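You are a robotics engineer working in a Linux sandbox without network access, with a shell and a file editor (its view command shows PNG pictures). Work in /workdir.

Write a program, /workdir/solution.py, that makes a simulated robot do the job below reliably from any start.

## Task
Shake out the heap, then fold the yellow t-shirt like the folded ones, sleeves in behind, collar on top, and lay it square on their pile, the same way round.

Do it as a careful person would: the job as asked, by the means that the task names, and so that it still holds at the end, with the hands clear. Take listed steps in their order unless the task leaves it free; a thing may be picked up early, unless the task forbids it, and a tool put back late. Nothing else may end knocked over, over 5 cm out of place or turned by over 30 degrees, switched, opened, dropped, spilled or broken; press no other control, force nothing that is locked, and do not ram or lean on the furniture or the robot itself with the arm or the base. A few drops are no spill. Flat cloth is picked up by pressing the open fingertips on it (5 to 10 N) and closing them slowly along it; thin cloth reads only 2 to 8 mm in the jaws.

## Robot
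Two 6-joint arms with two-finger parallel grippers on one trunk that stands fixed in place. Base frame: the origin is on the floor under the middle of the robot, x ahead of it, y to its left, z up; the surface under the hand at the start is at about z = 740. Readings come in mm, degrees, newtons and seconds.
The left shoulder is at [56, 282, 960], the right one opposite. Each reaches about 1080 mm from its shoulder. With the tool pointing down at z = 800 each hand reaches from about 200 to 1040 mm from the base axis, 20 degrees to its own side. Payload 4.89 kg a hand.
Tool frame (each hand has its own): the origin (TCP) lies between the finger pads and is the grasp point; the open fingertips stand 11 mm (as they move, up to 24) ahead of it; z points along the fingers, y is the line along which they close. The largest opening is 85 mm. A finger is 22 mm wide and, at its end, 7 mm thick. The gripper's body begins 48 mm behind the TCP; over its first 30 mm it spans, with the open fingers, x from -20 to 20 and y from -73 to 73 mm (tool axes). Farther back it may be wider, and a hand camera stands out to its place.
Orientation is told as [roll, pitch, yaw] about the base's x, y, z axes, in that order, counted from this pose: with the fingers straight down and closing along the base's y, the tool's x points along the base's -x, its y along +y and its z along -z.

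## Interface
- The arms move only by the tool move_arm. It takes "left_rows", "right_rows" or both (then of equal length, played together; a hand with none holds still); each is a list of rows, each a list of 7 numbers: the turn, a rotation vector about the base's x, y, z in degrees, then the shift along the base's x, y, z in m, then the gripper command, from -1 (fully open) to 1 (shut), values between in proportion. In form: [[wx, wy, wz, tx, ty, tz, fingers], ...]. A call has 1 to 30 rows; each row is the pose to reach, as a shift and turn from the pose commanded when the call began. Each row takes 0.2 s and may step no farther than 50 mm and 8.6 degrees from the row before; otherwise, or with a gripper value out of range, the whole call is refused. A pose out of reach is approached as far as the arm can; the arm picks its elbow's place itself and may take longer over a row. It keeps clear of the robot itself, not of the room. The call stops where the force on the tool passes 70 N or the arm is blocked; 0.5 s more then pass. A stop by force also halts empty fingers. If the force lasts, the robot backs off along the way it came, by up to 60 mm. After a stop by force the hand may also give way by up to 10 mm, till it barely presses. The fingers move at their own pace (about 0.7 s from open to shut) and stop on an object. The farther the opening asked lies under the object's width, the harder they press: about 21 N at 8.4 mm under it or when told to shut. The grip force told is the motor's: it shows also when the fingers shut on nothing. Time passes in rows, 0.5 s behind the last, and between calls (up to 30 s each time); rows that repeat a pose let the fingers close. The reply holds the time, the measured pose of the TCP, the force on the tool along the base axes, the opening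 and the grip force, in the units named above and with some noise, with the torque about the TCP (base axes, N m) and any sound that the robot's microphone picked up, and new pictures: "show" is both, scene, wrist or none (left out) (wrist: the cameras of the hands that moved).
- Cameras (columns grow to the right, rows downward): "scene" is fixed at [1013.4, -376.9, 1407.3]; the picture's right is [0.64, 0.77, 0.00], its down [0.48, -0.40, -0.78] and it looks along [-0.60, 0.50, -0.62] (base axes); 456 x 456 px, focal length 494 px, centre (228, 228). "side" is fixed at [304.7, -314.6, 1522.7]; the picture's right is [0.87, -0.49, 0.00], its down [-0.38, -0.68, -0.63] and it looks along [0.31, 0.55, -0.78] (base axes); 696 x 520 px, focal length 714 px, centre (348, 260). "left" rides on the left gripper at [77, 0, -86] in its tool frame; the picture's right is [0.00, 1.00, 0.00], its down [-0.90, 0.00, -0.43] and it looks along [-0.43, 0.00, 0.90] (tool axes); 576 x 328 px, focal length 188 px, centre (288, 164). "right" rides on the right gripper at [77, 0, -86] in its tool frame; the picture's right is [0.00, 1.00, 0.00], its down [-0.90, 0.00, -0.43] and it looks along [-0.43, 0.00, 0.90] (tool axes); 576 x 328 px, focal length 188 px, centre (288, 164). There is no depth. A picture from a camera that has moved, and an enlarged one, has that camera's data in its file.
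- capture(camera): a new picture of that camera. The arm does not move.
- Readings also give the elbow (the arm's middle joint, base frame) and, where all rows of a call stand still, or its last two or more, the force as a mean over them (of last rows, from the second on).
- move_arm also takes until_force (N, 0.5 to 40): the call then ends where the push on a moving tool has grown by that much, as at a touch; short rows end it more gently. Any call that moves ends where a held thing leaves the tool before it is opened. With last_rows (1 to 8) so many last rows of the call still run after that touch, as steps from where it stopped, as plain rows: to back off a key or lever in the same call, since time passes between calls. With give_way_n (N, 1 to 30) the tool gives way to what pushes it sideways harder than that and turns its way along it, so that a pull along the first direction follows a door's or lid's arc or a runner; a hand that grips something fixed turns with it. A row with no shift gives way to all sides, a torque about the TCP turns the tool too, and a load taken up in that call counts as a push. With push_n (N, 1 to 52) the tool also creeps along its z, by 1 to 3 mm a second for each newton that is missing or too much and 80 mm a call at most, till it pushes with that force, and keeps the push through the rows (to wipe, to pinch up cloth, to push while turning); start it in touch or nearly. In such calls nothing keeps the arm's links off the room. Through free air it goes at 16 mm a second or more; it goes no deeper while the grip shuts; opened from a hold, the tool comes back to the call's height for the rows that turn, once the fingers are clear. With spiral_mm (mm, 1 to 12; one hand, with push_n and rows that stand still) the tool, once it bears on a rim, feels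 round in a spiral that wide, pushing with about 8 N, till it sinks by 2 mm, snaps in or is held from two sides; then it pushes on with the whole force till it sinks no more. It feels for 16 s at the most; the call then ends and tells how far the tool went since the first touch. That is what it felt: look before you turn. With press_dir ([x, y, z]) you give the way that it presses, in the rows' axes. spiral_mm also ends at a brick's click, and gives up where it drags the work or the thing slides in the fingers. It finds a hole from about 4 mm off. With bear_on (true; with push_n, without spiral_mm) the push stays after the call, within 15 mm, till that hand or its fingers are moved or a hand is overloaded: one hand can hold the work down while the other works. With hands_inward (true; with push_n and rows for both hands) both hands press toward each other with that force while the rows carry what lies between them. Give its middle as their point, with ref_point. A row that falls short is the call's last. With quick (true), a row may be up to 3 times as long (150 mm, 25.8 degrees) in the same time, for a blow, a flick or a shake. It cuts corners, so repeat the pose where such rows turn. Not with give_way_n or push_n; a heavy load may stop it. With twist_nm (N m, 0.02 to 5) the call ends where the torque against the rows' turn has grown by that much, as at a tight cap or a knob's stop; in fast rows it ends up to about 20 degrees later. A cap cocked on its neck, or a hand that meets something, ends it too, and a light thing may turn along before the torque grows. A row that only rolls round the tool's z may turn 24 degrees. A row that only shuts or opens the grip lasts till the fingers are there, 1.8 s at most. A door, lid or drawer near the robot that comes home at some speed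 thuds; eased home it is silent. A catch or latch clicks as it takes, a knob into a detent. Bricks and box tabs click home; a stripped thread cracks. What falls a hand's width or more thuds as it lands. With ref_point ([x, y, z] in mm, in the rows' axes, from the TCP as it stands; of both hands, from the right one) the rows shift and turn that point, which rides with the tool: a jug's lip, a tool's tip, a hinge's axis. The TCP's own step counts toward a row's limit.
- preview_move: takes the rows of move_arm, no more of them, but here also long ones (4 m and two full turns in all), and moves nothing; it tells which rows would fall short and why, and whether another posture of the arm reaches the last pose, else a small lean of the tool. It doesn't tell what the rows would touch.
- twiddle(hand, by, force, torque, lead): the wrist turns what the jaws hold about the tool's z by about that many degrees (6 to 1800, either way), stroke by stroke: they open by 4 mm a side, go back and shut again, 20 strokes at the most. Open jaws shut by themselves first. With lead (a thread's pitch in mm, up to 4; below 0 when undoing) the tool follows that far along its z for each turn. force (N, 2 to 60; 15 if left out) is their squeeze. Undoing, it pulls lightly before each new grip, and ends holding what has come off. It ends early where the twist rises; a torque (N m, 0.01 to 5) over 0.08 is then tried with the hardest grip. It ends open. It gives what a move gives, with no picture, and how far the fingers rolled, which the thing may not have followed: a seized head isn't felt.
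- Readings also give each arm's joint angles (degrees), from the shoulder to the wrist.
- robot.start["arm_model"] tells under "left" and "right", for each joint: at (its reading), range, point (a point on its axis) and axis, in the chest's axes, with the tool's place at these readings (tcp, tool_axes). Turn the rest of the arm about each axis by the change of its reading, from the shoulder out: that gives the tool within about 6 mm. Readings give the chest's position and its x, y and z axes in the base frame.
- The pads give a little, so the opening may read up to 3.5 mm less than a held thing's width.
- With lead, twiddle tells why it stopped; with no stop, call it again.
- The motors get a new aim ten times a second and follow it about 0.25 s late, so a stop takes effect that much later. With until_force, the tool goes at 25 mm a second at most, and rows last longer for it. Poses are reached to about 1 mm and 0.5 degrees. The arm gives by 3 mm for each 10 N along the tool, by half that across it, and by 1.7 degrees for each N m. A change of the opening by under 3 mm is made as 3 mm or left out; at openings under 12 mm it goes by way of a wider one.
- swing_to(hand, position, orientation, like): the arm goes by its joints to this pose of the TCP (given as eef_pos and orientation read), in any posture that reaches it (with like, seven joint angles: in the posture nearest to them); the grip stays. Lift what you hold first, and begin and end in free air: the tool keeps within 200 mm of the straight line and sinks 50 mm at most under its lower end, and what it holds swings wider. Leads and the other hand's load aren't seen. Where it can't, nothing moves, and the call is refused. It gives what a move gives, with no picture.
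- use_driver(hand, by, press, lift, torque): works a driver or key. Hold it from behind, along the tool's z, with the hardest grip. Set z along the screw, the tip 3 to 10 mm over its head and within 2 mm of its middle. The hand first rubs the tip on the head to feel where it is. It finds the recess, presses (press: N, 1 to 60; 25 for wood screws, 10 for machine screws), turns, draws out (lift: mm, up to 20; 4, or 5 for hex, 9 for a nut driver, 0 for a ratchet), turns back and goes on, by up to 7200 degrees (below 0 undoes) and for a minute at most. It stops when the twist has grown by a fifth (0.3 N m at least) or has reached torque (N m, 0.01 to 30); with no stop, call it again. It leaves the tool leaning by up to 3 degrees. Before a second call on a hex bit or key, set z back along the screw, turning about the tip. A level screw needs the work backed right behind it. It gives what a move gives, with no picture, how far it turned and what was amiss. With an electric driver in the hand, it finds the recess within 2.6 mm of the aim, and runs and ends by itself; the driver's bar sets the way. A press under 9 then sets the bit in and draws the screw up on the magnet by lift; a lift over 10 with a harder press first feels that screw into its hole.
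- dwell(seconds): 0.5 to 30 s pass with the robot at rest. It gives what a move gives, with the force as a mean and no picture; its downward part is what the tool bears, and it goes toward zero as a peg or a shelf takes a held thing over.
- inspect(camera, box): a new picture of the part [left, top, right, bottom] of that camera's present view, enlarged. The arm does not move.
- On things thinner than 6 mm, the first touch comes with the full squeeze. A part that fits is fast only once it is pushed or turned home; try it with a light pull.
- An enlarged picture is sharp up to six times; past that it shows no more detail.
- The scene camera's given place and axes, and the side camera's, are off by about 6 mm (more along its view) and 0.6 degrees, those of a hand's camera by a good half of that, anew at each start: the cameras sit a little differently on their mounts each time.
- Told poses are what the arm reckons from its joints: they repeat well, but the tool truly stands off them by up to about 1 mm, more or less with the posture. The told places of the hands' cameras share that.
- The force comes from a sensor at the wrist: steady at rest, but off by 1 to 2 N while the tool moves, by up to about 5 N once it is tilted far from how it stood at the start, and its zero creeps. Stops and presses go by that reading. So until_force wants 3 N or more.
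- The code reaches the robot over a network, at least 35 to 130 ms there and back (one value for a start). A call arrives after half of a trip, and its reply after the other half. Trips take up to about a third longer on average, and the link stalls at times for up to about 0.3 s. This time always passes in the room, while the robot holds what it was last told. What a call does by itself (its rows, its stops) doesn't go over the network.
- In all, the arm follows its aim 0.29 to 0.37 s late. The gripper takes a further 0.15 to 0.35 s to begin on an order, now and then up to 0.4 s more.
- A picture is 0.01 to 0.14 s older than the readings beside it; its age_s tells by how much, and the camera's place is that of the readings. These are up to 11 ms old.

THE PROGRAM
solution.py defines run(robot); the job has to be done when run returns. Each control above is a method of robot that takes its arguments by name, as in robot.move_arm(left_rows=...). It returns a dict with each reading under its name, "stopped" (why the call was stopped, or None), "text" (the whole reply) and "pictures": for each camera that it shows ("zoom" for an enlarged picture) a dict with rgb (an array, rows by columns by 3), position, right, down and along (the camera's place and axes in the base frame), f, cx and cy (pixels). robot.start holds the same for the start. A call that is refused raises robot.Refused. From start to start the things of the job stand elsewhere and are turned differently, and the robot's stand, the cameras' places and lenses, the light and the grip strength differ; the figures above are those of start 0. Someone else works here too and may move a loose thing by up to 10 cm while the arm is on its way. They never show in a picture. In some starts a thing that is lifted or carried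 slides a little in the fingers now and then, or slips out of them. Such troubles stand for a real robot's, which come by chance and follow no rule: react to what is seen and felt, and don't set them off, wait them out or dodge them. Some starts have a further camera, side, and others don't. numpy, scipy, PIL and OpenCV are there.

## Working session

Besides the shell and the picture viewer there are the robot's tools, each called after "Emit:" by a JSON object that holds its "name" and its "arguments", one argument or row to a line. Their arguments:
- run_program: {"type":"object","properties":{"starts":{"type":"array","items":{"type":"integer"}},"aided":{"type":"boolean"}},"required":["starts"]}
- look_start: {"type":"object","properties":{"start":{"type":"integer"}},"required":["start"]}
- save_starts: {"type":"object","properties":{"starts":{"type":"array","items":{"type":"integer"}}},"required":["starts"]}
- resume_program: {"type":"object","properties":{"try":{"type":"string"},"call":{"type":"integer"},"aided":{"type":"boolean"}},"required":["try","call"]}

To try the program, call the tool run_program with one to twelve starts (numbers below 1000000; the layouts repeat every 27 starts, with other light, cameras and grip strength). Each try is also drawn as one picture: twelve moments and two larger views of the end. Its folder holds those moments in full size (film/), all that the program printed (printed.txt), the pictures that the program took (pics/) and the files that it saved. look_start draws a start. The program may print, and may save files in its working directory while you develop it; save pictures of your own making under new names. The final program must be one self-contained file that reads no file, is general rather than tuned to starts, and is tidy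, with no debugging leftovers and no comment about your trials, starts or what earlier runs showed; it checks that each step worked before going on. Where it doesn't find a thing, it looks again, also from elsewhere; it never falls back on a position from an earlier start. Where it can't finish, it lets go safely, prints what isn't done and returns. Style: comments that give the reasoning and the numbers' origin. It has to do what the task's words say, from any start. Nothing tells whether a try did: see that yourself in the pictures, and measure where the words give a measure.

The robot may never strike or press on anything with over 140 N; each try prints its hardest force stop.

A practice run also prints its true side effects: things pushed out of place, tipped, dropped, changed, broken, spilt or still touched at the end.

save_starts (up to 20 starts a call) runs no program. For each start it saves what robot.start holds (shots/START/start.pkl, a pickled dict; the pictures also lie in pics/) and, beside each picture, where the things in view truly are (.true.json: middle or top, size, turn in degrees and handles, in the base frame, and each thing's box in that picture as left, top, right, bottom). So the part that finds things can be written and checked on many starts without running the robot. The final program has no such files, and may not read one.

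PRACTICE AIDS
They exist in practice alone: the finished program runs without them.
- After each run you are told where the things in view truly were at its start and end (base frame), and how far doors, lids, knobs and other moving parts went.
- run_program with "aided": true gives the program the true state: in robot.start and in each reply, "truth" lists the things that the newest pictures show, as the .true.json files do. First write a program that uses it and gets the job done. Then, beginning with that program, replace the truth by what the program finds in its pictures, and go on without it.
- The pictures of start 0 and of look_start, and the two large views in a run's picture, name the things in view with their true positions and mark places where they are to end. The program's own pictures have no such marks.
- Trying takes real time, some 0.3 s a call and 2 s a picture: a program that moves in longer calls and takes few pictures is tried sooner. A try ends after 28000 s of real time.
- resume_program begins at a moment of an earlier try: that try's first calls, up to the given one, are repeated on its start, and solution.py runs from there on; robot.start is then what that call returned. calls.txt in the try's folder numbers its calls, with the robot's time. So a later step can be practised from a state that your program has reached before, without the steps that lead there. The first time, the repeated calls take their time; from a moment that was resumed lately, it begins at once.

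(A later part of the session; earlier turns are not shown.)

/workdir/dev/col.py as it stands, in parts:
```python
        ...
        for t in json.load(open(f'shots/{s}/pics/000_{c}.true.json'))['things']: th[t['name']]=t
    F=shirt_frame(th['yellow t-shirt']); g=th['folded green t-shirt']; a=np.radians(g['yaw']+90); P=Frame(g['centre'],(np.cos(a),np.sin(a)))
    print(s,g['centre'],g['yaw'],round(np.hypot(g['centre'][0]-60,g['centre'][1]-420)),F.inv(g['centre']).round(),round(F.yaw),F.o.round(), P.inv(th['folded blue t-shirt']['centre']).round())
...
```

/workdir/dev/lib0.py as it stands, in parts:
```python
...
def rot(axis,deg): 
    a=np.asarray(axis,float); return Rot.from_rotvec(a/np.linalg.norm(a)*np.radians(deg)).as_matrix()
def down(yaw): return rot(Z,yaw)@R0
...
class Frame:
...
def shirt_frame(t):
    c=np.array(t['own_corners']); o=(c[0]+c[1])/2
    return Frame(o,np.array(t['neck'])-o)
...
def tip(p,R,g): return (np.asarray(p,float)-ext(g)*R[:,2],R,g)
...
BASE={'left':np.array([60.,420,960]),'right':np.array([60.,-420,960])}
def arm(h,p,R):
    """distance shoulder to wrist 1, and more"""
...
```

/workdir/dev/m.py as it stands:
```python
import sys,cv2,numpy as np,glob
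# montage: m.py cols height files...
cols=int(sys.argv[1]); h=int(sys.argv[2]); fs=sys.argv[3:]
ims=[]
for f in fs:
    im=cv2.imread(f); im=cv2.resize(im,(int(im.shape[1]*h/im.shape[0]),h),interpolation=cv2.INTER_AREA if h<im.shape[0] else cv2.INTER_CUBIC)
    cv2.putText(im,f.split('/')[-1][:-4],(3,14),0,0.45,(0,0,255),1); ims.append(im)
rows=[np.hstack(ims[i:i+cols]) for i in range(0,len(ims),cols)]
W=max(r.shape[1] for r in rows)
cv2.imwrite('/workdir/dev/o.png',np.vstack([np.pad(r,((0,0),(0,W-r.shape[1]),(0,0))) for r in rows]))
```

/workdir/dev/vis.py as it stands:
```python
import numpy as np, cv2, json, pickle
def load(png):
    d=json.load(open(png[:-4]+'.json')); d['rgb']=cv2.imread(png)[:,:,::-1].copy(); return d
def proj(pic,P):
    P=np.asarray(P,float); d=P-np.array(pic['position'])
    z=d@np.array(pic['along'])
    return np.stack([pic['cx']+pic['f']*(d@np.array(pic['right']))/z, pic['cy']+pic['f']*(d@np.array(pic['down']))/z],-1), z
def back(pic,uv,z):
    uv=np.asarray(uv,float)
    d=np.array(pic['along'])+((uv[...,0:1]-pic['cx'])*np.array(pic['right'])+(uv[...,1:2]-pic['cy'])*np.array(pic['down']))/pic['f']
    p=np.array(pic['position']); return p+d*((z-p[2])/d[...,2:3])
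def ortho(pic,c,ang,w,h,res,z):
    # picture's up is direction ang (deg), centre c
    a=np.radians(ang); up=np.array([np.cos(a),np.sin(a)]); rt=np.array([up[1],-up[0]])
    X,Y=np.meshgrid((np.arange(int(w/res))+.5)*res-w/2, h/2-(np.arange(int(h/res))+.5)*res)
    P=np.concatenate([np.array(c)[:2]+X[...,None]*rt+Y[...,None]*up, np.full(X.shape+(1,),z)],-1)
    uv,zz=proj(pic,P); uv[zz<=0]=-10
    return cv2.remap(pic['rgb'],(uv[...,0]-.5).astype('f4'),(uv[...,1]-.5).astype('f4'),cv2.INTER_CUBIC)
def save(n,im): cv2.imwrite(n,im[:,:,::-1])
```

```bash
cd /workdir; python3 - <<'E'
import re
s=open('dev/col.py').read()
s=s.replace("    F=shirt_frame(","    if 'folded green t-shirt' not in th: continue\n    F=shirt_frame(")
open('dev/col.py','w').write(s)
E
python3 dev/col.py; ls runs; ls runs/011_start7 runs/011_start7/pics; cat shots/7/pics/000_left.true.json | head -80
```

```text
0 [764.0, -405.0, 771.0] -34.0 1085 [383. 117. 771.] 44 [ 413. -212.    0.] [  2.  13. 750.]
1 [789.0, -350.0, 771.0] -32.0 1060 [382. 123. 771.] 42 [ 441. -150.    0.] [  2.  13. 750.]
2 [793.0, -417.0, 771.0] -30.0 1113 [412.  61. 771.] 52 [ 431. -212.    0.] [  2.  13. 750.]
3 [796.0, -370.0, 771.0] -42.0 1080 [390.  70. 771.] 44 [ 476. -136.    0.] [  6.  12. 750.]
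4 [807.0, -448.0, 771.0] -44.0 1145 [372.  84. 771.] 46 [ 482. -247.    0.] [  7.  10. 750.]
5 [876.0, -352.0, 771.0] -45.0 1123 [428. 108. 771.] 50 [ 480. -156.    0.] [  8.  11. 750.]
6 [893.0, -380.0, 771.0] -38.0 1155 [416. 157. 771.] 44 [ 490. -192.    0.] [  3.  14. 750.]
7 [777.0, -338.0, 771.0] -44.0 1043 [337.  95. 771.] 46 [ 468. -174.    0.] [  9.  11. 750.]
8 [898.0, -391.0, 771.0] -49.0 1166 [428. 152. 771.] 45 [ 488. -194.    0.] [ 12.  11. 750.]
9 [850.0, -467.0, 771.0] -51.0 1188 [407. 180. 771.] 41 [ 447. -278.    0.] [ 14.  11. 750.]
10 [831.0, -405.0, 771.0] -33.0 1129 [437.  67. 771.] 49 [ 458. -167.    0.] [  2.  13. 750.]
11 [797.0, -353.0, 771.0] -42.0 1068 [363. 117. 771.] 46 [ 454. -186.    0.] [  6.  12. 750.]
12 [882.0, -359.0, 771.0] -59.0 1132 [381. 156. 771.] 44 [ 505. -194.    0.] [ 10.  10. 750.]
13 [837.0, -404.0, 771.0] -48.0 1133 [442.  43. 771.] 50 [ 472. -150.    0.] [ 12.  10. 750.]
14 [798.0, -428.0, 771.0] -25.0 1124 [385.  69. 771.] 50 [ 458. -236.    0.] [  6.  11. 750.]
15 [856.0, -486.0, 771.0] -36.0 1206 [424.  95. 771.] 44 [ 492. -248.    0.] [  1.  13. 750.]
16 [880.0, -489.0, 771.0] -46.0 1224 [454. 140. 771.] 41 [ 476. -240.    0.] [ 10.  11. 750.]
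17 [844.0, -445.0, 771.0] -44.0 1167 [419.  86. 771.] 44 [ 492. -202.    0.] [  8.  10. 750.]
18 [876.0, -505.0, 771.0] -35.0 1233 [459. 160. 771.] 42 [ 448. -273.    0.] [  2.  14. 750.]
19 [786.0, -419.0, 771.0] -56.0 1110 [440. 109. 771.] 38 [ 426. -142.    0.] [ 12.  10. 750.]
20 [843.0, -354.0, 771.0] -42.0 1101 [443. 103. 771.] 44 [ 460. -110.    0.] [  6.  12. 750.]
21 [767.0, -416.0, 771.0] -52.0 1095 [401. 126. 771.] 46 [ 390. -230.    0.] [ 14.  10. 750.]
22 [823.0, -303.0, 771.0] -44.0 1051 [355. 104. 771.] 49 [ 488. -146.    0.] [  8.  10. 750.]
24 [807.0, -431.0, 771.0] -22.0 1132 [397.  93. 771.] 47 [ 454. -227.    0.] [  8.  10. 750.]
25 [855.0, -397.0, 771.0] -68.0 1140 [404. 140. 771.] 47 [ 464. -224.    0.] [  4.   7. 750.]
26 [786.0, -349.0, 771.0] -42.0 1058 [392. 107. 771.] 47 [ 428. -158.    0.] [  6.  12. 750.]
yellow 13577
[[37.22 37.86 38.61 41.08 44.   45.16 45.74]
 [ 0.62  0.63  0.65  0.7   0.74  0.76  0.77]
 [ 0.37  0.4   0.44  0.58  0.72  0.78  0.84]]
green 1794
[[ 87.24  99.38 108.51 121.62 128.78 130.   137.5 ]
 [  0.12   0.23   0.27   0.32   0.36   0.37   0.37]
 [  0.31   0.34   0.39   0.47   0.58   0.62   0.67]]
table 9981
[[34.84 35.92 37.24 45.52 68.57 87.27 93.33]
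 [ 0.03  0.04  0.08  0.15  0.21  0.23  0.24]
 [ 0.43  0.5   0.54  0.65  0.79  0.84  0.87]]
floor 3428
[[24.22 24.88 25.71 28.33 31.25 32.7  33.79]
 [ 0.16  0.23  0.28  0.46  0.57  0.59  0.62]
 [ 0.31  0.34  0.38  0.49  0.67  0.75  0.82]]
002_start1
004_start0
005_start7
006_start7
006_start9
007_start7
008_start7
009_start7
010_start7
011_start7
012_start7
runs/011_start7:
calls.txt
film
film.png
pics
printed.txt
solution.py

runs/011_start7/pics:
049_right.json
049_right.png
052_left.json
052_left.png
052_right.json
052_right.png
053_scene.json
053_scene.png
054_zoom.json
054_zoom.png
055_side.json
055_side.png
056_zoom.json
056_zoom.png
058_zoom.json
058_zoom.png
059_zoom.json
059_zoom.png
062_zoom.json
062_zoom.png
063_left.json
063_left.png
063_right.json
063_right.png
068_left.json
068_left.png
068_right.json
068_right.png
069_right.json
069_right.png
070_zoom.json
070_zoom.png
071_left.json
071_left.png
072_zoom.json
072_zoom.png
{"time_s": 0.0, "things": [{"name": "yellow t-shirt", "centre": [627.0, -6.0, 742.0], "corners": [[524.0, 251.0, 743.0], [347.0, -59.0, 742.0], [588.0, -289.0, 742.0], [889.0, -98.0, 743.0]], "top_z": 748.0, "own_corners": [[588.0, -289.0, 742.0], [347.0, -59.0, 742.0], [524.0, 251.0, 743.0], [889.0, -98.0, 743.0]], "lies_open": 1.0, "neck": [767.0, 140.0, 742.0], "box": [0, 0, 254, 215]}, {"name": "folded green t-shirt", "centre": [777.0, -338.0, 771.0], "size": [189.0, 229.0, 21.0], "yaw": -44.0, "tilt": 0, "foot_top_z": [761.0, 782.0], "box": [0, 161, 41, 227]}, {"name": "folded blue t-shirt", "centre": [791.0, -336.0, 750.0], "size": [189.0, 229.0, 21.0], "yaw": -47.0, "tilt": 0, "foot_top_z": [738.0, 762.0], "box": [0, 151, 55, 223]}]}
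```

View /workdir/dev/sheet0.png

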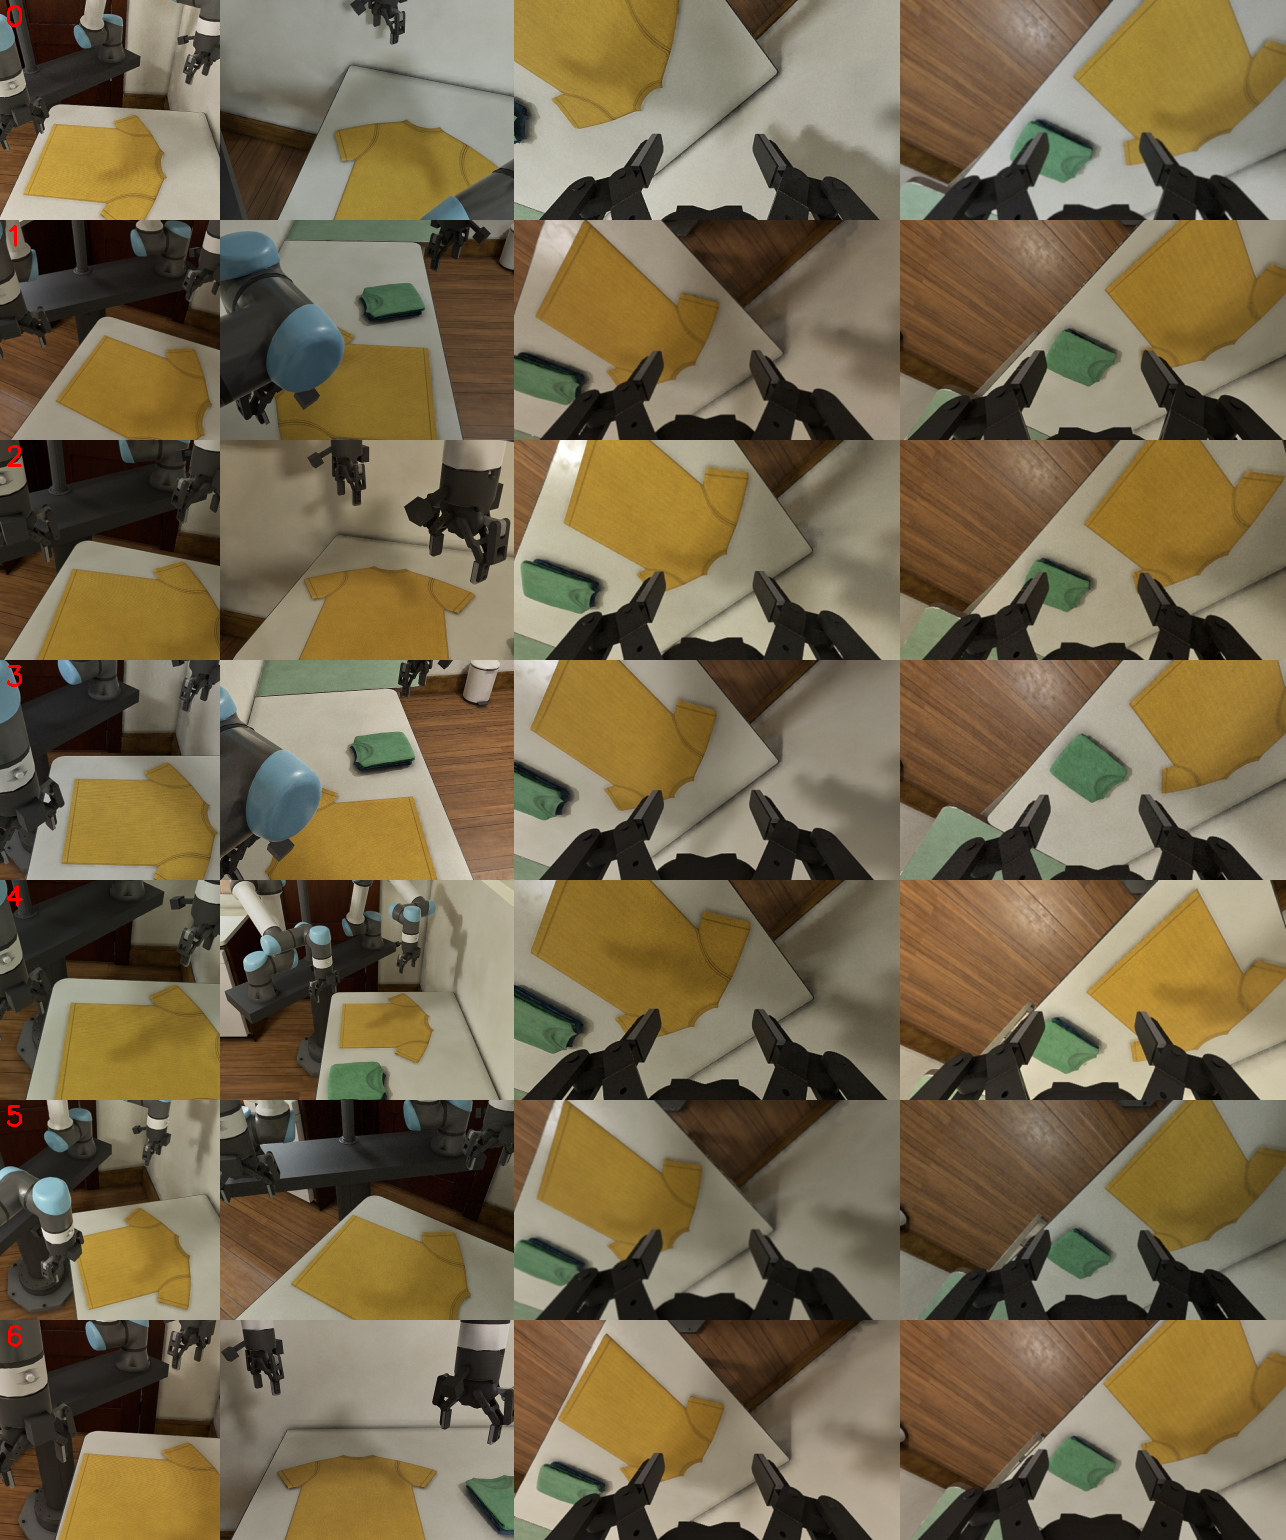

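```bash
cd /workdir; cat runs/011_start7/printed.txt | tail -30; cat runs/011_start7/calls.txt | cut -c1-150 | tail -60; python3 dev/m.py 3 420 runs/011_start7/pics/0{54,56,58,62,70,72}_zoom.png
```

```text
[     6r   69.9s] above stop=None
      left [635.3, 162.0, 797.2] [0.0, -42.1, -37.5] F [-2.0, 0.9, -1.1] gap 54.5 0.1
      right [747.0, 77.4, 794.8] [-0.1, -0.1, -37.1] F [0.0, 0.5, 0.6] gap 54.8 0.1
[    31r   73.5s] pinch stop=None
      left [617.4, 141.5, 773.1] [0.2, -42.2, -37.4] F [-0.3, 2.5, 2.6] gap 5.2 16.2
      right [730.5, 56.4, 772.4] [0.2, 0.0, -37.2] F [0.1, 1.7, 5.5] gap 8.5 6.4
[    53r   76.6s] lift stop=None
      left [524.6, 21.1, 1006.7] [0.0, -42.0, -37.3] F [-1.1, 1.4, -2.6] gap 4.8 15.0
      right [637.1, -65.1, 1004.7] [0.1, 0.0, -37.2] F [0.0, 0.9, -1.1] gap 7.5 4.1
[    76r   80.9s] carry stop=None
      left [837.9, -168.4, 1025.2] [19.6, -40.3, -56.9] F [-2.2, 0.3, -3.3] gap 4.8 15.5
      right [939.9, -266.8, 1023.9] [15.2, -0.2, -43.8] F [0.4, -0.9, 0.0] gap 7.5 4.2
[(738, -31, 84, -23), (735, -41, 70, -23), (764, -51, 53, -28), (804, -56, 41, -38)]
[(749, -4, 75, -42), (627, -12, 65, -36), (513, -24, 48, -27), (474, -32, 34, -21)]
[   109r   86.3s] lay stop=None
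      left [650.0, -362.4, 808.7] [65.2, -20.6, -81.4] F [-2.5, -0.8, -3.7] gap 4.5 13.8
      right [753.4, -461.2, 806.6] [57.8, -0.2, -44.0] F [0.8, 0.7, -1.1] gap 7.2 3.8
[   120r   88.9s] open stop=None
      left [649.6, -363.1, 807.3] [65.2, -20.6, -81.4] F [-2.6, -0.5, -2.8] gap 24.5 0.1
      right [753.4, -461.4, 806.6] [58.0, -0.3, -44.0] F [2.0, 1.5, 0.2] gap 24.5 0.2
[   127r   91.4s] away stop=None
      left [607.6, -406.7, 867.4] [65.1, -20.6, -81.4] F [-3.1, -0.6, -4.7] gap 24.5 0.1
      right [710.9, -504.2, 866.2] [58.0, -0.3, -44.0] F [1.2, 0.0, -2.6] gap 24.5 0.1
[   131r   95.0s] look stop=None
      left [560.5, -129.3, 880.8] [-0.1, -60.1, -44.0] F [-3.2, 0.9, -2.5] gap 84.8 0.1
      right [764.0, -352.5, 979.8] [0.3, 14.7, 46.3] F [0.4, 0.1, -0.7] gap 85.2 0.0
[{'name': 'yellow t-shirt', 'centre': [775.0, -335.0, 793.0], 'corners': [[784.0, -195.0, 785.0], [647.0, -348.0, 797.0], [776.0, -464.0, 803.0], [922.0, -328.0, 788.0]], 'top_z': 816.0, 'own_corners': [[776.0, -202.0, 768.0], [880.0, -310.0, 786.0], [781.0, -275.0, 795.0], [836.0, -345.0, 797.0]], 'lies_open': 0.3, 'neck': [856.0, -251.0, 781.0]}, {'name': 'folded green t-shirt', 'centre': [777.0, -339.0, 771.0], 'size': [189.0, 229.0, 21.0], 'yaw': -45.0, 'tilt': 0, 'foot_top_z': [761.0, 782.0]}, {'name': 'folded blue t-shirt', 'centre': [791.0, -337.0, 750.0], 'size': [189.0, 229.0, 21.0], 'yaw': -47.0, 'tilt': 0, 'foot_top_z': [738.0, 762.0]}]
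1 3.3 s move_arm
2 6.4 s move_arm
3 7.8 s move_arm
4 11.3 s move_arm
5 11.4 s capture
6 13.3 s move_arm
7 14.9 s move_arm
8 17.1 s move_arm
9 17.2 s capture
10 20.3 s move_arm
11 23.4 s move_arm
12 26.8 s move_arm
13 26.9 s capture
14 28.6 s move_arm
15 30.3 s move_arm
16 32.1 s move_arm
17 35.0 s move_arm
18 36.7 s move_arm
19 39.8 s move_arm
20 44.9 s move_arm
21 44.9 s capture
22 46.6 s move_arm
23 49.1 s move_arm
24 51.7 s move_arm
25 56.3 s move_arm
26 57.8 s move_arm
27 57.8 s capture
28 57.9 s inspect
29 57.9 s capture
30 58.0 s inspect
31 60.9 s move_arm
32 60.9 s capture
33 61.0 s inspect
34 61.0 s inspect
35 63.9 s move_arm
36 65.5 s move_arm
37 69.9 s move_arm
38 73.5 s move_arm
39 73.6 s capture
40 73.7 s inspect
41 73.7 s capture
42 73.8 s inspect
43 76.6 s move_arm
44 76.7 s inspect
45 76.7 s inspect
46 80.9 s move_arm
47 80.9 s inspect
48 86.3 s move_arm
49 88.9 s move_arm
50 91.4 s move_arm
51 95.0 s move_arm
52 95.0 s capture
53 95.1 s inspect
54 95.1 s capture
55 95.2 s inspect
```

View /workdir/dev/o.png

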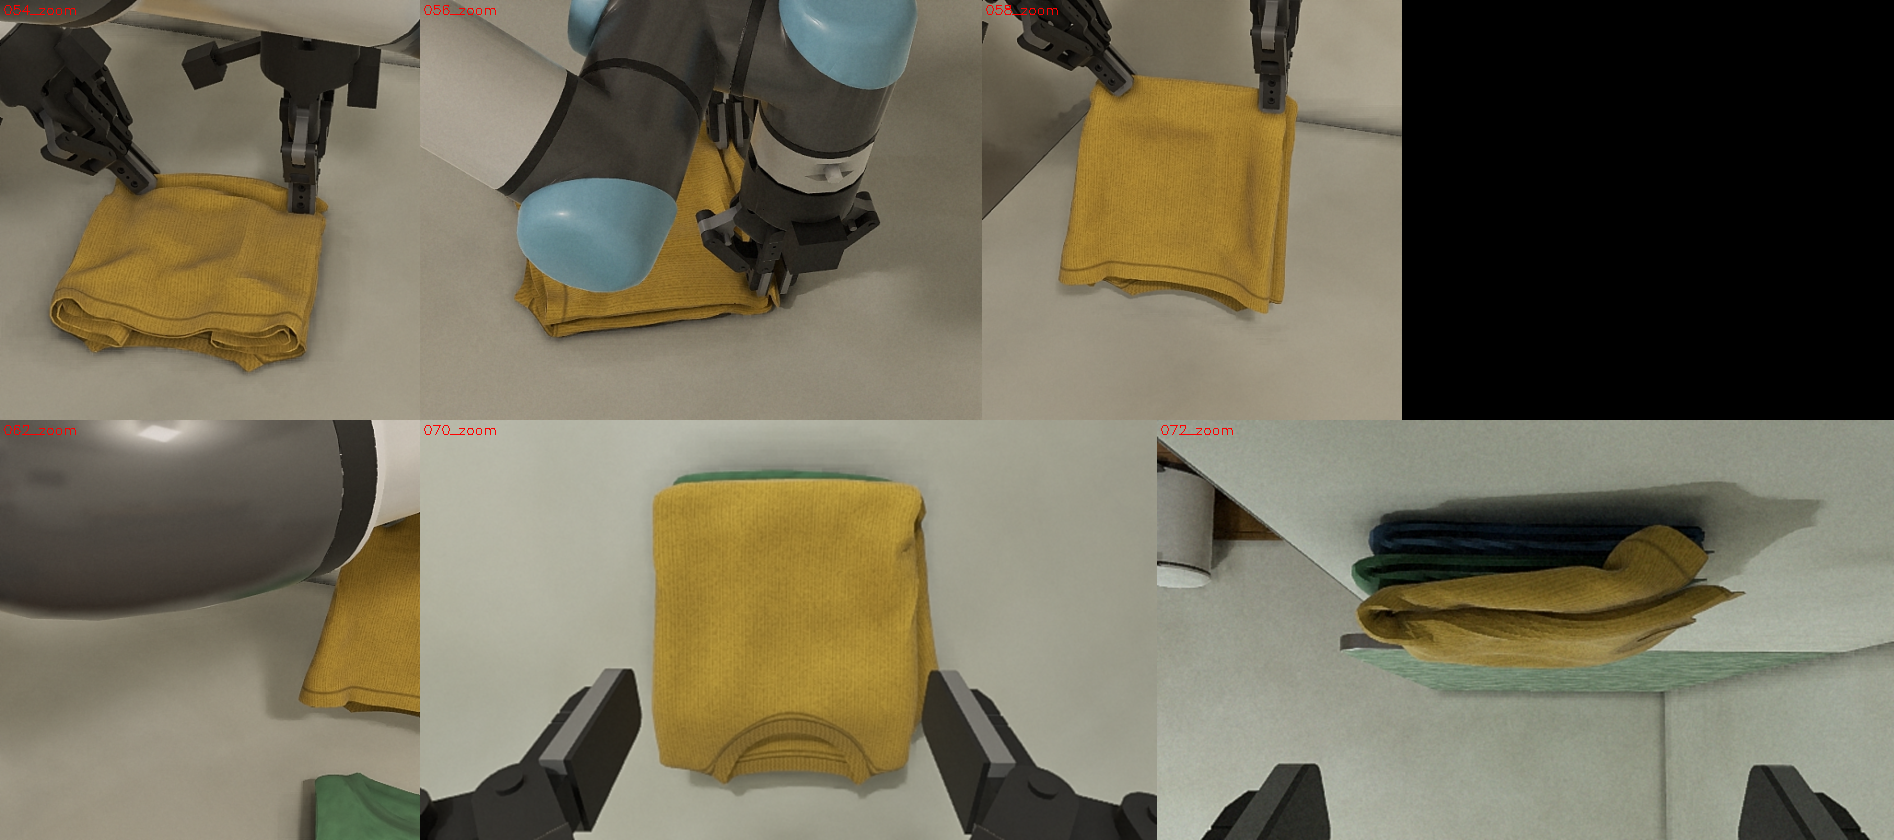

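```bash
cd /workdir; cat dev/e7.py; cat runs/012_start7/printed.txt | tail -30; ls runs/012_start7/pics; cat > dev/reach.py <<'E'
import sys; sys.path.insert(0,'dev')
import json
from lib0 import *
for s in range(27):
    th={}
    for c in ('left','right','scene','side'):
        try:
            for t in json.load(open(f'shots/{s}/pics/000_{c}.true.json'))['things']: th[t['name']]=t
        except: pass
    if 'folded green t-shirt' not in th: continue
    g=th['folded green t-shirt']; a=np.radians(g['yaw']+90); P=Frame(g['centre'],(np.cos(a),np.sin(a)))
    out=[]
    for u,v,z in ((-72,-85,795),(-72,170,1000)):
        p=P(u,v,z); best=[]
        for phi in (42,50,60):
            bb=min((arm('left',*tip(p,rot(Z,az)@rot(P.v,-phi)@down(P.yaw-90),0)[:2])[0],az) for az in range(-40,41,5))
            b0=arm('left',*tip(p,rot(P.v,-phi)@down(P.yaw-90),0)[:2])[0]
            best.append((round(bb[0]),bb[1],round(b0)))
        out.append((round(np.linalg.norm((p-BASE['left'])[:2])),best))
    print(s,g['yaw'],out)
E
python3 dev/reach.py
```

```text
def run(robot):
    b=Bot(robot)
    g=b.truth('green'); a=np.radians(g['yaw']+90); P=Frame(g['centre'],(np.cos(a),np.sin(a))); PZ=782
    R=down(P.yaw-90)
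    for u0,du in ((-45,-85),(-35,85)):
        b.go({'right':[tip(P(u0,0,PZ+80),R,85),tip(P(u0,0,PZ+22),R,85)]},tag='above',step=49,turn=8.4)
        b.go({'right':[tip(P(u0,0,PZ-2),R,85)]},step=4,until_force=3.5,tag='touch')
        p=b.cmd['right'][0]
        if du<0:
            b.go({'right':[(p-40*P.u,None,None)]},step=8,tag='slide')
            b.go({'right':[(p-40*P.u+30*Z,None,None),(p+10*P.u+30*Z,None,None),(p+10*P.u+1*Z,None,None),(p-35*P.u,None,None)]},step=10,tag='slide')
        else: b.go({'right':[(p+du*P.u,None,None)]},step=8,tag='slide')
        b.go({'right':[(b.cmd['right'][0]+40*Z,None,None),(P(-20,-20,980),rot(P.u,-15)@down(P.yaw),85)]},tag='look',show='wrist',step=49,turn=8.4)
        zoom(b,P(-30,0,790),cams=('right','left'),size=300)
        for t in b.last['truth']: print(t)
      left [560.5, -129.8, 880.5] [-0.1, -60.1, -44.0] F [-3.1, 0.9, -2.6] gap 84.8 0.2
      right [745.0, -306.7, 801.4] [-0.2, 0.3, -45.3] F [-0.3, -0.7, 2.6] gap 85.2 0.9
      >> ["stopped in row 6 (right hand): the force on the tool changed by as much as was asked; the commanded pose now lies on the row's line, as far along as the tool got"]
[    26r  101.7s] slide stop=None
      left [560.5, -129.8, 880.5] [-0.1, -60.1, -44.0] F [-3.1, 0.9, -2.3] gap 84.8 0.0
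      right [716.5, -279.0, 801.1] [-0.3, 0.2, -45.2] F [1.3, -1.4, 1.9] gap 85.2 0.2
[    46r  105.6s] slide stop=None
      left [560.5, -129.8, 880.5] [-0.1, -60.1, -44.0] F [-3.2, 0.5, -2.5] gap 84.8 0.1
      right [720.3, -282.9, 801.1] [-0.1, 0.2, -45.3] F [1.3, -1.4, 2.1] gap 85.2 0.2
[    57r  108.6s] look stop=None
      left [560.6, -129.9, 880.4] [-0.1, -60.1, -44.0] F [-2.8, 1.6, -3.1] gap 84.8 0.1
      right [749.0, -339.6, 979.2] [0.2, 14.9, 45.2] F [-0.9, 0.3, -0.2] gap 85.2 0.1
{'name': 'yellow t-shirt', 'centre': [743.0, -305.0, 786.0], 'corners': [[767.0, -167.0, 749.0], [625.0, -327.0, 755.0], [742.0, -421.0, 813.0], [877.0, -289.0, 805.0]], 'top_z': 835.0, 'own_corners': [[769.0, -198.0, 747.0], [850.0, -283.0, 789.0], [750.0, -246.0, 790.0], [806.0, -321.0, 793.0]], 'lies_open': 0.27, 'neck': [811.0, -211.0, 772.0]}
{'name': 'folded green t-shirt', 'centre': [777.0, -338.0, 771.0], 'size': [189.0, 229.0, 21.0], 'yaw': -45.0, 'tilt': 0, 'foot_top_z': [761.0, 782.0]}
{'name': 'folded blue t-shirt', 'centre': [790.0, -337.0, 750.0], 'size': [189.0, 229.0, 21.0], 'yaw': -47.0, 'tilt': 0, 'foot_top_z': [738.0, 762.0]}
[    64r  112.1s] above stop=None
      left [560.5, -129.8, 880.5] [-0.1, -60.1, -44.0] F [-2.7, 1.1, -3.5] gap 84.8 0.0
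      right [751.9, -314.5, 813.5] [0.0, 0.1, -44.5] F [0.7, -0.8, 0.5] gap 85.2 0.0
[    74r  113.8s] touch stop=stopped in row 6 (right hand): the force on the tool changed by as much as was asked; the commanded pose now lies on the row's line, as far along as the tool got
      left [560.5, -129.8, 880.5] [-0.1, -60.1, -44.0] F [-3.0, 1.1, -3.2] gap 84.8 0.1
      right [752.6, -314.6, 802.0] [0.1, 0.0, -45.0] F [0.3, -0.5, 2.0] gap 85.2 0.0
      >> ["stopped in row 6 (right hand): the force on the tool changed by as much as was asked; the commanded pose now lies on the row's line, as far along as the tool got"]
[   100r  116.6s] slide stop=None
      left [560.5, -129.8, 880.5] [-0.1, -60.1, -44.0] F [-3.0, 1.0, -2.9] gap 84.8 0.1
      right [811.9, -374.1, 801.4] [0.0, 0.1, -45.0] F [-2.3, 1.3, 2.4] gap 85.2 0.1
[   110r  119.7s] look stop=None
      left [560.6, -129.8, 880.4] [-0.1, -60.1, -44.0] F [-3.2, 1.4, -2.9] gap 84.8 0.1
      right [748.4, -339.4, 978.8] [0.1, 14.8, 45.4] F [0.1, 0.6, -1.0] gap 85.2 0.1
{'name': 'yellow t-shirt', 'centre': [785.0, -347.0, 788.0], 'corners': [[803.0, -207.0, 766.0], [656.0, -354.0, 781.0], [779.0, -474.0, 802.0], [926.0, -340.0, 796.0]], 'top_z': 820.0, 'own_corners': [[802.0, -222.0, 750.0], [894.0, -327.0, 793.0], [794.0, -289.0, 791.0], [848.0, -363.0, 792.0]], 'lies_open': 0.29, 'neck': [863.0, -256.0, 778.0]}
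{'name': 'folded green t-shirt', 'centre': [808.0, -369.0, 771.0], 'size': [189.0, 229.0, 21.0], 'yaw': -45.0, 'tilt': 0, 'foot_top_z': [761.0, 782.0]}
070_left.json
070_left.png
070_right.json
070_right.png
077_right.json
077_right.png
078_right.json
078_right.png
079_zoom.json
079_zoom.png
080_left.json
080_left.png
081_zoom.json
081_zoom.png
086_right.json
086_right.png
088_right.json
088_right.png
089_zoom.json
089_zoom.png
090_left.json
090_left.png
091_zoom.json
091_zoom.png
0 -34.0 [(1043, [(780, -25, 794), (767, -25, 782), (760, -25, 778)]), (980, [(737, -10, 738), (713, -10, 715), (693, -10, 696)])]
1 -32.0 [(1017, [(754, -25, 767), (741, -25, 755), (734, -25, 751)]), (959, [(716, -5, 717), (692, -10, 694), (671, -10, 673)])]
2 -30.0 [(1077, [(815, -25, 832), (801, -25, 821), (794, -25, 817)]), (999, [(755, -10, 759), (732, -15, 737), (712, -15, 718)])]
3 -42.0 [(1020, [(757, -10, 761), (743, -15, 748), (737, -10, 742)]), (1006, [(762, 5, 762), (739, 0, 739), (719, 0, 719)])]
4 -44.0 [(1085, [(823, -10, 827), (809, -10, 814), (803, -10, 807)]), (1070, [(825, 0, 825), (803, 0, 803), (783, 0, 783)])]
5 -45.0 [(1052, [(790, -5, 790), (776, -5, 777), (769, -5, 770)]), (1070, [(825, 10, 827), (802, 10, 805), (783, 10, 786)])]
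6 -38.0 [(1096, [(834, -15, 838), (820, -15, 825), (813, -15, 819)]), (1078, [(833, 0, 833), (811, 0, 811), (791, 0, 791)])]
7 -44.0 [(979, [(716, -10, 719), (702, -10, 705), (696, -10, 700)]), (978, [(734, 5, 735), (711, 5, 711), (690, 5, 691)])]
8 -49.0 [(1090, [(828, 0, 828), (814, 0, 814), (807, 0, 807)]), (1123, [(878, 15, 882), (855, 10, 860), (837, 10, 842)])]
9 -51.0 [(1115, [(853, -5, 853), (839, -5, 840), (832, -5, 833)]), (1137, [(892, 10, 894), (869, 10, 872), (851, 10, 854)])]
10 -33.0 [(1084, [(822, -20, 834), (809, -20, 822), (802, -20, 817)]), (1029, [(785, -5, 786), (762, -5, 763), (742, -10, 744)])]
11 -42.0 [(1007, [(744, -10, 747), (730, -10, 734), (724, -10, 729)]), (997, [(753, 5, 753), (729, 5, 730), (709, 5, 710)])]
12 -59.0 [(1042, [(780, 10, 782), (766, 10, 769), (759, 10, 763)]), (1124, [(878, 25, 893), (856, 25, 872), (837, 25, 855)])]
13 -48.0 [(1062, [(800, -5, 800), (786, -5, 787), (779, -5, 780)]), (1078, [(833, 10, 835), (811, 10, 813), (791, 10, 794)])]
14 -25.0 [(1098, [(836, -30, 860), (822, -30, 850), (815, -30, 848)]), (997, [(753, -20, 762), (730, -20, 740), (710, -20, 722)])]
15 -36.0 [(1159, [(897, -20, 907), (883, -20, 894), (876, -20, 889)]), (1109, [(863, -5, 864), (841, -5, 842), (822, -5, 824)])]
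16 -46.0 [(1158, [(897, -10, 899), (883, -10, 885), (876, -10, 878)]), (1159, [(913, 5, 914), (891, 5, 892), (872, 5, 873)])]
17 -44.0 [(1105, [(843, -10, 846), (829, -10, 833), (822, -10, 826)]), (1097, [(852, 5, 852), (829, 5, 829), (810, 5, 810)])]
18 -35.0 [(1188, [(927, -20, 937), (913, -20, 924), (905, -20, 919)]), (1133, [(888, -5, 889), (866, -10, 867), (847, -10, 849)])]
19 -56.0 [(1031, [(768, 0, 768), (754, 0, 754), (748, 0, 748)]), (1073, [(828, 15, 834), (805, 15, 812), (786, 15, 794)])]
20 -42.0 [(1037, [(774, -10, 777), (760, -10, 763), (754, -10, 757)]), (1035, [(790, 5, 791), (767, 5, 768), (747, 5, 748)])]
21 -52.0 [(1023, [(760, -5, 761), (746, -5, 747), (740, -5, 741)]), (1044, [(799, 10, 802), (776, 10, 779), (757, 10, 760)])]
22 -44.0 [(982, [(719, -5, 720), (705, -5, 706), (699, -5, 700)]), (995, [(751, 10, 754), (728, 10, 730), (708, 10, 711)])]
24 -22.0 [(1112, [(850, -35, 878), (836, -35, 869), (829, -35, 867)]), (999, [(755, -20, 767), (731, -20, 746), (711, -20, 728)])]
25 -68.0 [(1042, [(780, 15, 787), (766, 15, 774), (760, 15, 769)]), (1152, [(907, 30, 930), (885, 30, 910), (866, 30, 895)])]
26 -42.0 [(997, [(734, -10, 737), (720, -10, 725), (714, -10, 719)]), (986, [(742, 5, 742), (718, 5, 718), (698, 5, 698)])]
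```

Emit:
{"name": "save_starts", "arguments": {
  "starts": [50,77,104,1031,5003,20011,77777,123456,250001,400003,555555,700001,850000,999999]
}}

```text
shots/50: start.pkl, pics/000_scene.true.json, pics/000_right.true.json, pics/000_left.true.json, pics/000_side.true.json
shots/77: start.pkl, pics/000_scene.true.json, pics/000_right.true.json, pics/000_left.true.json, pics/000_side.true.json
shots/104: start.pkl, pics/000_scene.true.json, pics/000_right.true.json, pics/000_left.true.json, pics/000_side.true.json
shots/1031: start.pkl, pics/000_scene.true.json, pics/000_right.true.json, pics/000_left.true.json, pics/000_side.true.json
shots/5003: start.pkl, pics/000_scene.true.json, pics/000_right.true.json, pics/000_left.true.json, pics/000_side.true.json
shots/20011: start.pkl, pics/000_scene.true.json, pics/000_right.true.json, pics/000_left.true.json, pics/000_side.true.json
shots/77777: start.pkl, pics/000_scene.true.json, pics/000_right.true.json, pics/000_left.true.json, pics/000_side.true.json
shots/123456: start.pkl, pics/000_scene.true.json, pics/000_right.true.json, pics/000_left.true.json, pics/000_side.true.json
shots/250001: start.pkl, pics/000_scene.true.json, pics/000_right.true.json, pics/000_left.true.json, pics/000_side.true.json
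shots/400003: start.pkl, pics/000_scene.true.json, pics/000_right.true.json, pics/000_left.true.json, pics/000_side.true.json
shots/555555: start.pkl, pics/000_scene.true.json, pics/000_right.true.json, pics/000_left.true.json, pics/000_side.true.json
shots/700001: start.pkl, pics/000_scene.true.json, pics/000_right.true.json, pics/000_left.true.json, pics/000_side.true.json
shots/850000: start.pkl, pics/000_scene.true.json, pics/000_right.true.json, pics/000_left.true.json, pics/000_side.true.json
shots/999999: start.pkl, pics/000_scene.true.json, pics/000_right.true.json, pics/000_left.true.json, pics/000_side.true.json
```

```bash
cd /workdir; python3 - <<'E'
import json,glob,pickle
for s in [50, 77, 104, 1031, 5003, 20011, 77777, 123456, 250001, 400003, 555555, 700001, 850000, 999999]:
    th={}
    for f in glob.glob(f'shots/{s}/pics/*.true.json'):
        for t in json.load(open(f))['things']: th[t['name']]=t
    y=th['yellow t-shirt']; g=th.get('folded green t-shirt')
    d=pickle.load(open(f'shots/{s}/start.pkl','rb'))
    print(s,s%27,y['centre'],y['lies_open'],y['top_z'],g and (g['centre'],g['yaw']),list(d['pictures']),d['left_eef_pos'],d['right_eef_pos'],d['right_orientation'])
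print(d.keys())
E
python3 dev/m.py 4 250 shots/{50,77,104,1031,5003,20011,77777,123456,250001,400003,555555,700001}/pics/000_right.png
```

```text
50 23 [635.0, -119.0, 742.0] 1.0 748.0 ([877.0, -497.0, 771.0], -33.0) ['scene', 'right', 'left', 'side'] [542.5, 141.3, 1071.6] [579.2, -394.1, 1000.5] [0.0, 0.1, 0.1]
77 23 [635.0, -119.0, 742.0] 1.0 748.0 None ['scene', 'right', 'left', 'side'] [552.6, 94.6, 1077.3] [493.7, -376.1, 1019.4] [0.0, 0.0, 0.0]
104 23 [635.0, -120.0, 742.0] 1.0 748.0 ([877.0, -498.0, 771.0], -33.0) ['scene', 'right', 'left', 'side'] [551.7, 97.6, 1046.1] [613.9, -397.2, 1077.6] [0.0, -0.1, -0.1]
1031 5 [631.0, 20.0, 742.0] 1.0 748.0 ([876.0, -352.0, 771.0], -45.0) ['scene', 'right', 'left', 'side'] [629.4, 282.9, 990.8] [630.9, -278.7, 1070.1] [0.0, -0.1, -0.1]
5003 8 [653.0, -30.0, 742.0] 1.0 749.0 None ['scene', 'right', 'left', 'side'] [517.4, 215.1, 1034.7] [516.5, -311.2, 1046.5] [-0.1, 0.0, 0.0]
20011 4 [645.0, -82.0, 742.0] 1.0 748.0 ([807.0, -447.0, 771.0], -44.0) ['scene', 'right', 'left', 'side'] [542.4, 142.3, 1029.9] [549.5, -377.8, 992.8] [0.0, 0.0, 0.0]
77777 17 [659.0, -41.0, 742.0] 1.0 749.0 ([844.0, -445.0, 771.0], -44.0) ['scene', 'right', 'left', 'side'] [664.6, 258.5, 992.5] [588.4, -371.9, 1002.1] [0.0, 0.0, 0.0]
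123456 12 [671.0, -33.0, 742.0] 1.0 748.0 ([882.0, -359.0, 771.0], -59.0) ['scene', 'right', 'left', 'side'] [538.8, 156.6, 1049.8] [674.9, -293.6, 1042.2] [0.0, 0.0, 0.0]
250001 8 [653.0, -30.0, 742.0] 1.0 749.0 ([898.0, -391.0, 771.0], -49.0) ['scene', 'right', 'left', 'side'] [714.3, 286.9, 1003.8] [663.6, -284.1, 1077.2] [0.0, 0.0, 0.0]
400003 25 [622.0, -55.0, 742.0] 1.0 748.0 ([855.0, -397.0, 771.0], -68.0) ['scene', 'right', 'left', 'side'] [653.8, 233.5, 1064.0] [620.6, -379.9, 1080.6] [0.0, -0.1, 0.0]
555555 3 [643.0, 23.0, 742.0] 1.0 748.0 ([796.0, -370.0, 771.0], -42.0) ['scene', 'right', 'left', 'side'] [523.4, 198.9, 980.2] [618.5, -294.5, 1013.4] [-0.1, 0.0, 0.1]
700001 26 [588.0, 11.0, 742.0] 1.0 748.0 ([786.0, -349.0, 771.0], -42.0) ['scene', 'right', 'left', 'side'] [535.1, 164.4, 1079.1] [615.6, -268.2, 986.0] [0.0, 0.1, 0.0]
850000 13 [623.0, 27.0, 742.0] 1.0 748.0 ([837.0, -404.0, 771.0], -48.0) ['scene', 'right', 'left', 'side'] [657.7, 192.7, 1061.0] [617.7, -268.3, 988.2] [0.0, 0.0, 0.0]
999999 0 [579.0, -50.0, 742.0] 1.0 748.0 ([763.0, -405.0, 771.0], -34.0) ['scene', 'right', 'left', 'side'] [688.5, 267.3, 1021.0] [585.6, -286.8, 1054.4] [0.0, 0.0, 0.0]
dict_keys(['stopped', 'text', 'time_s', 'left_eef_pos', 'left_orientation', 'left_ft_force', 'left_moment', 'left_finger_gap', 'left_finger_force', 'left_joint angles', 'left_elbow', 'right_eef_pos', 'right_orientation', 'right_ft_force', 'right_moment', 'right_finger_gap', 'right_finger_force', 'right_joint angles', 'right_elbow', 'chest position', 'chest axes', 'pictures', 'arm_model'])
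```

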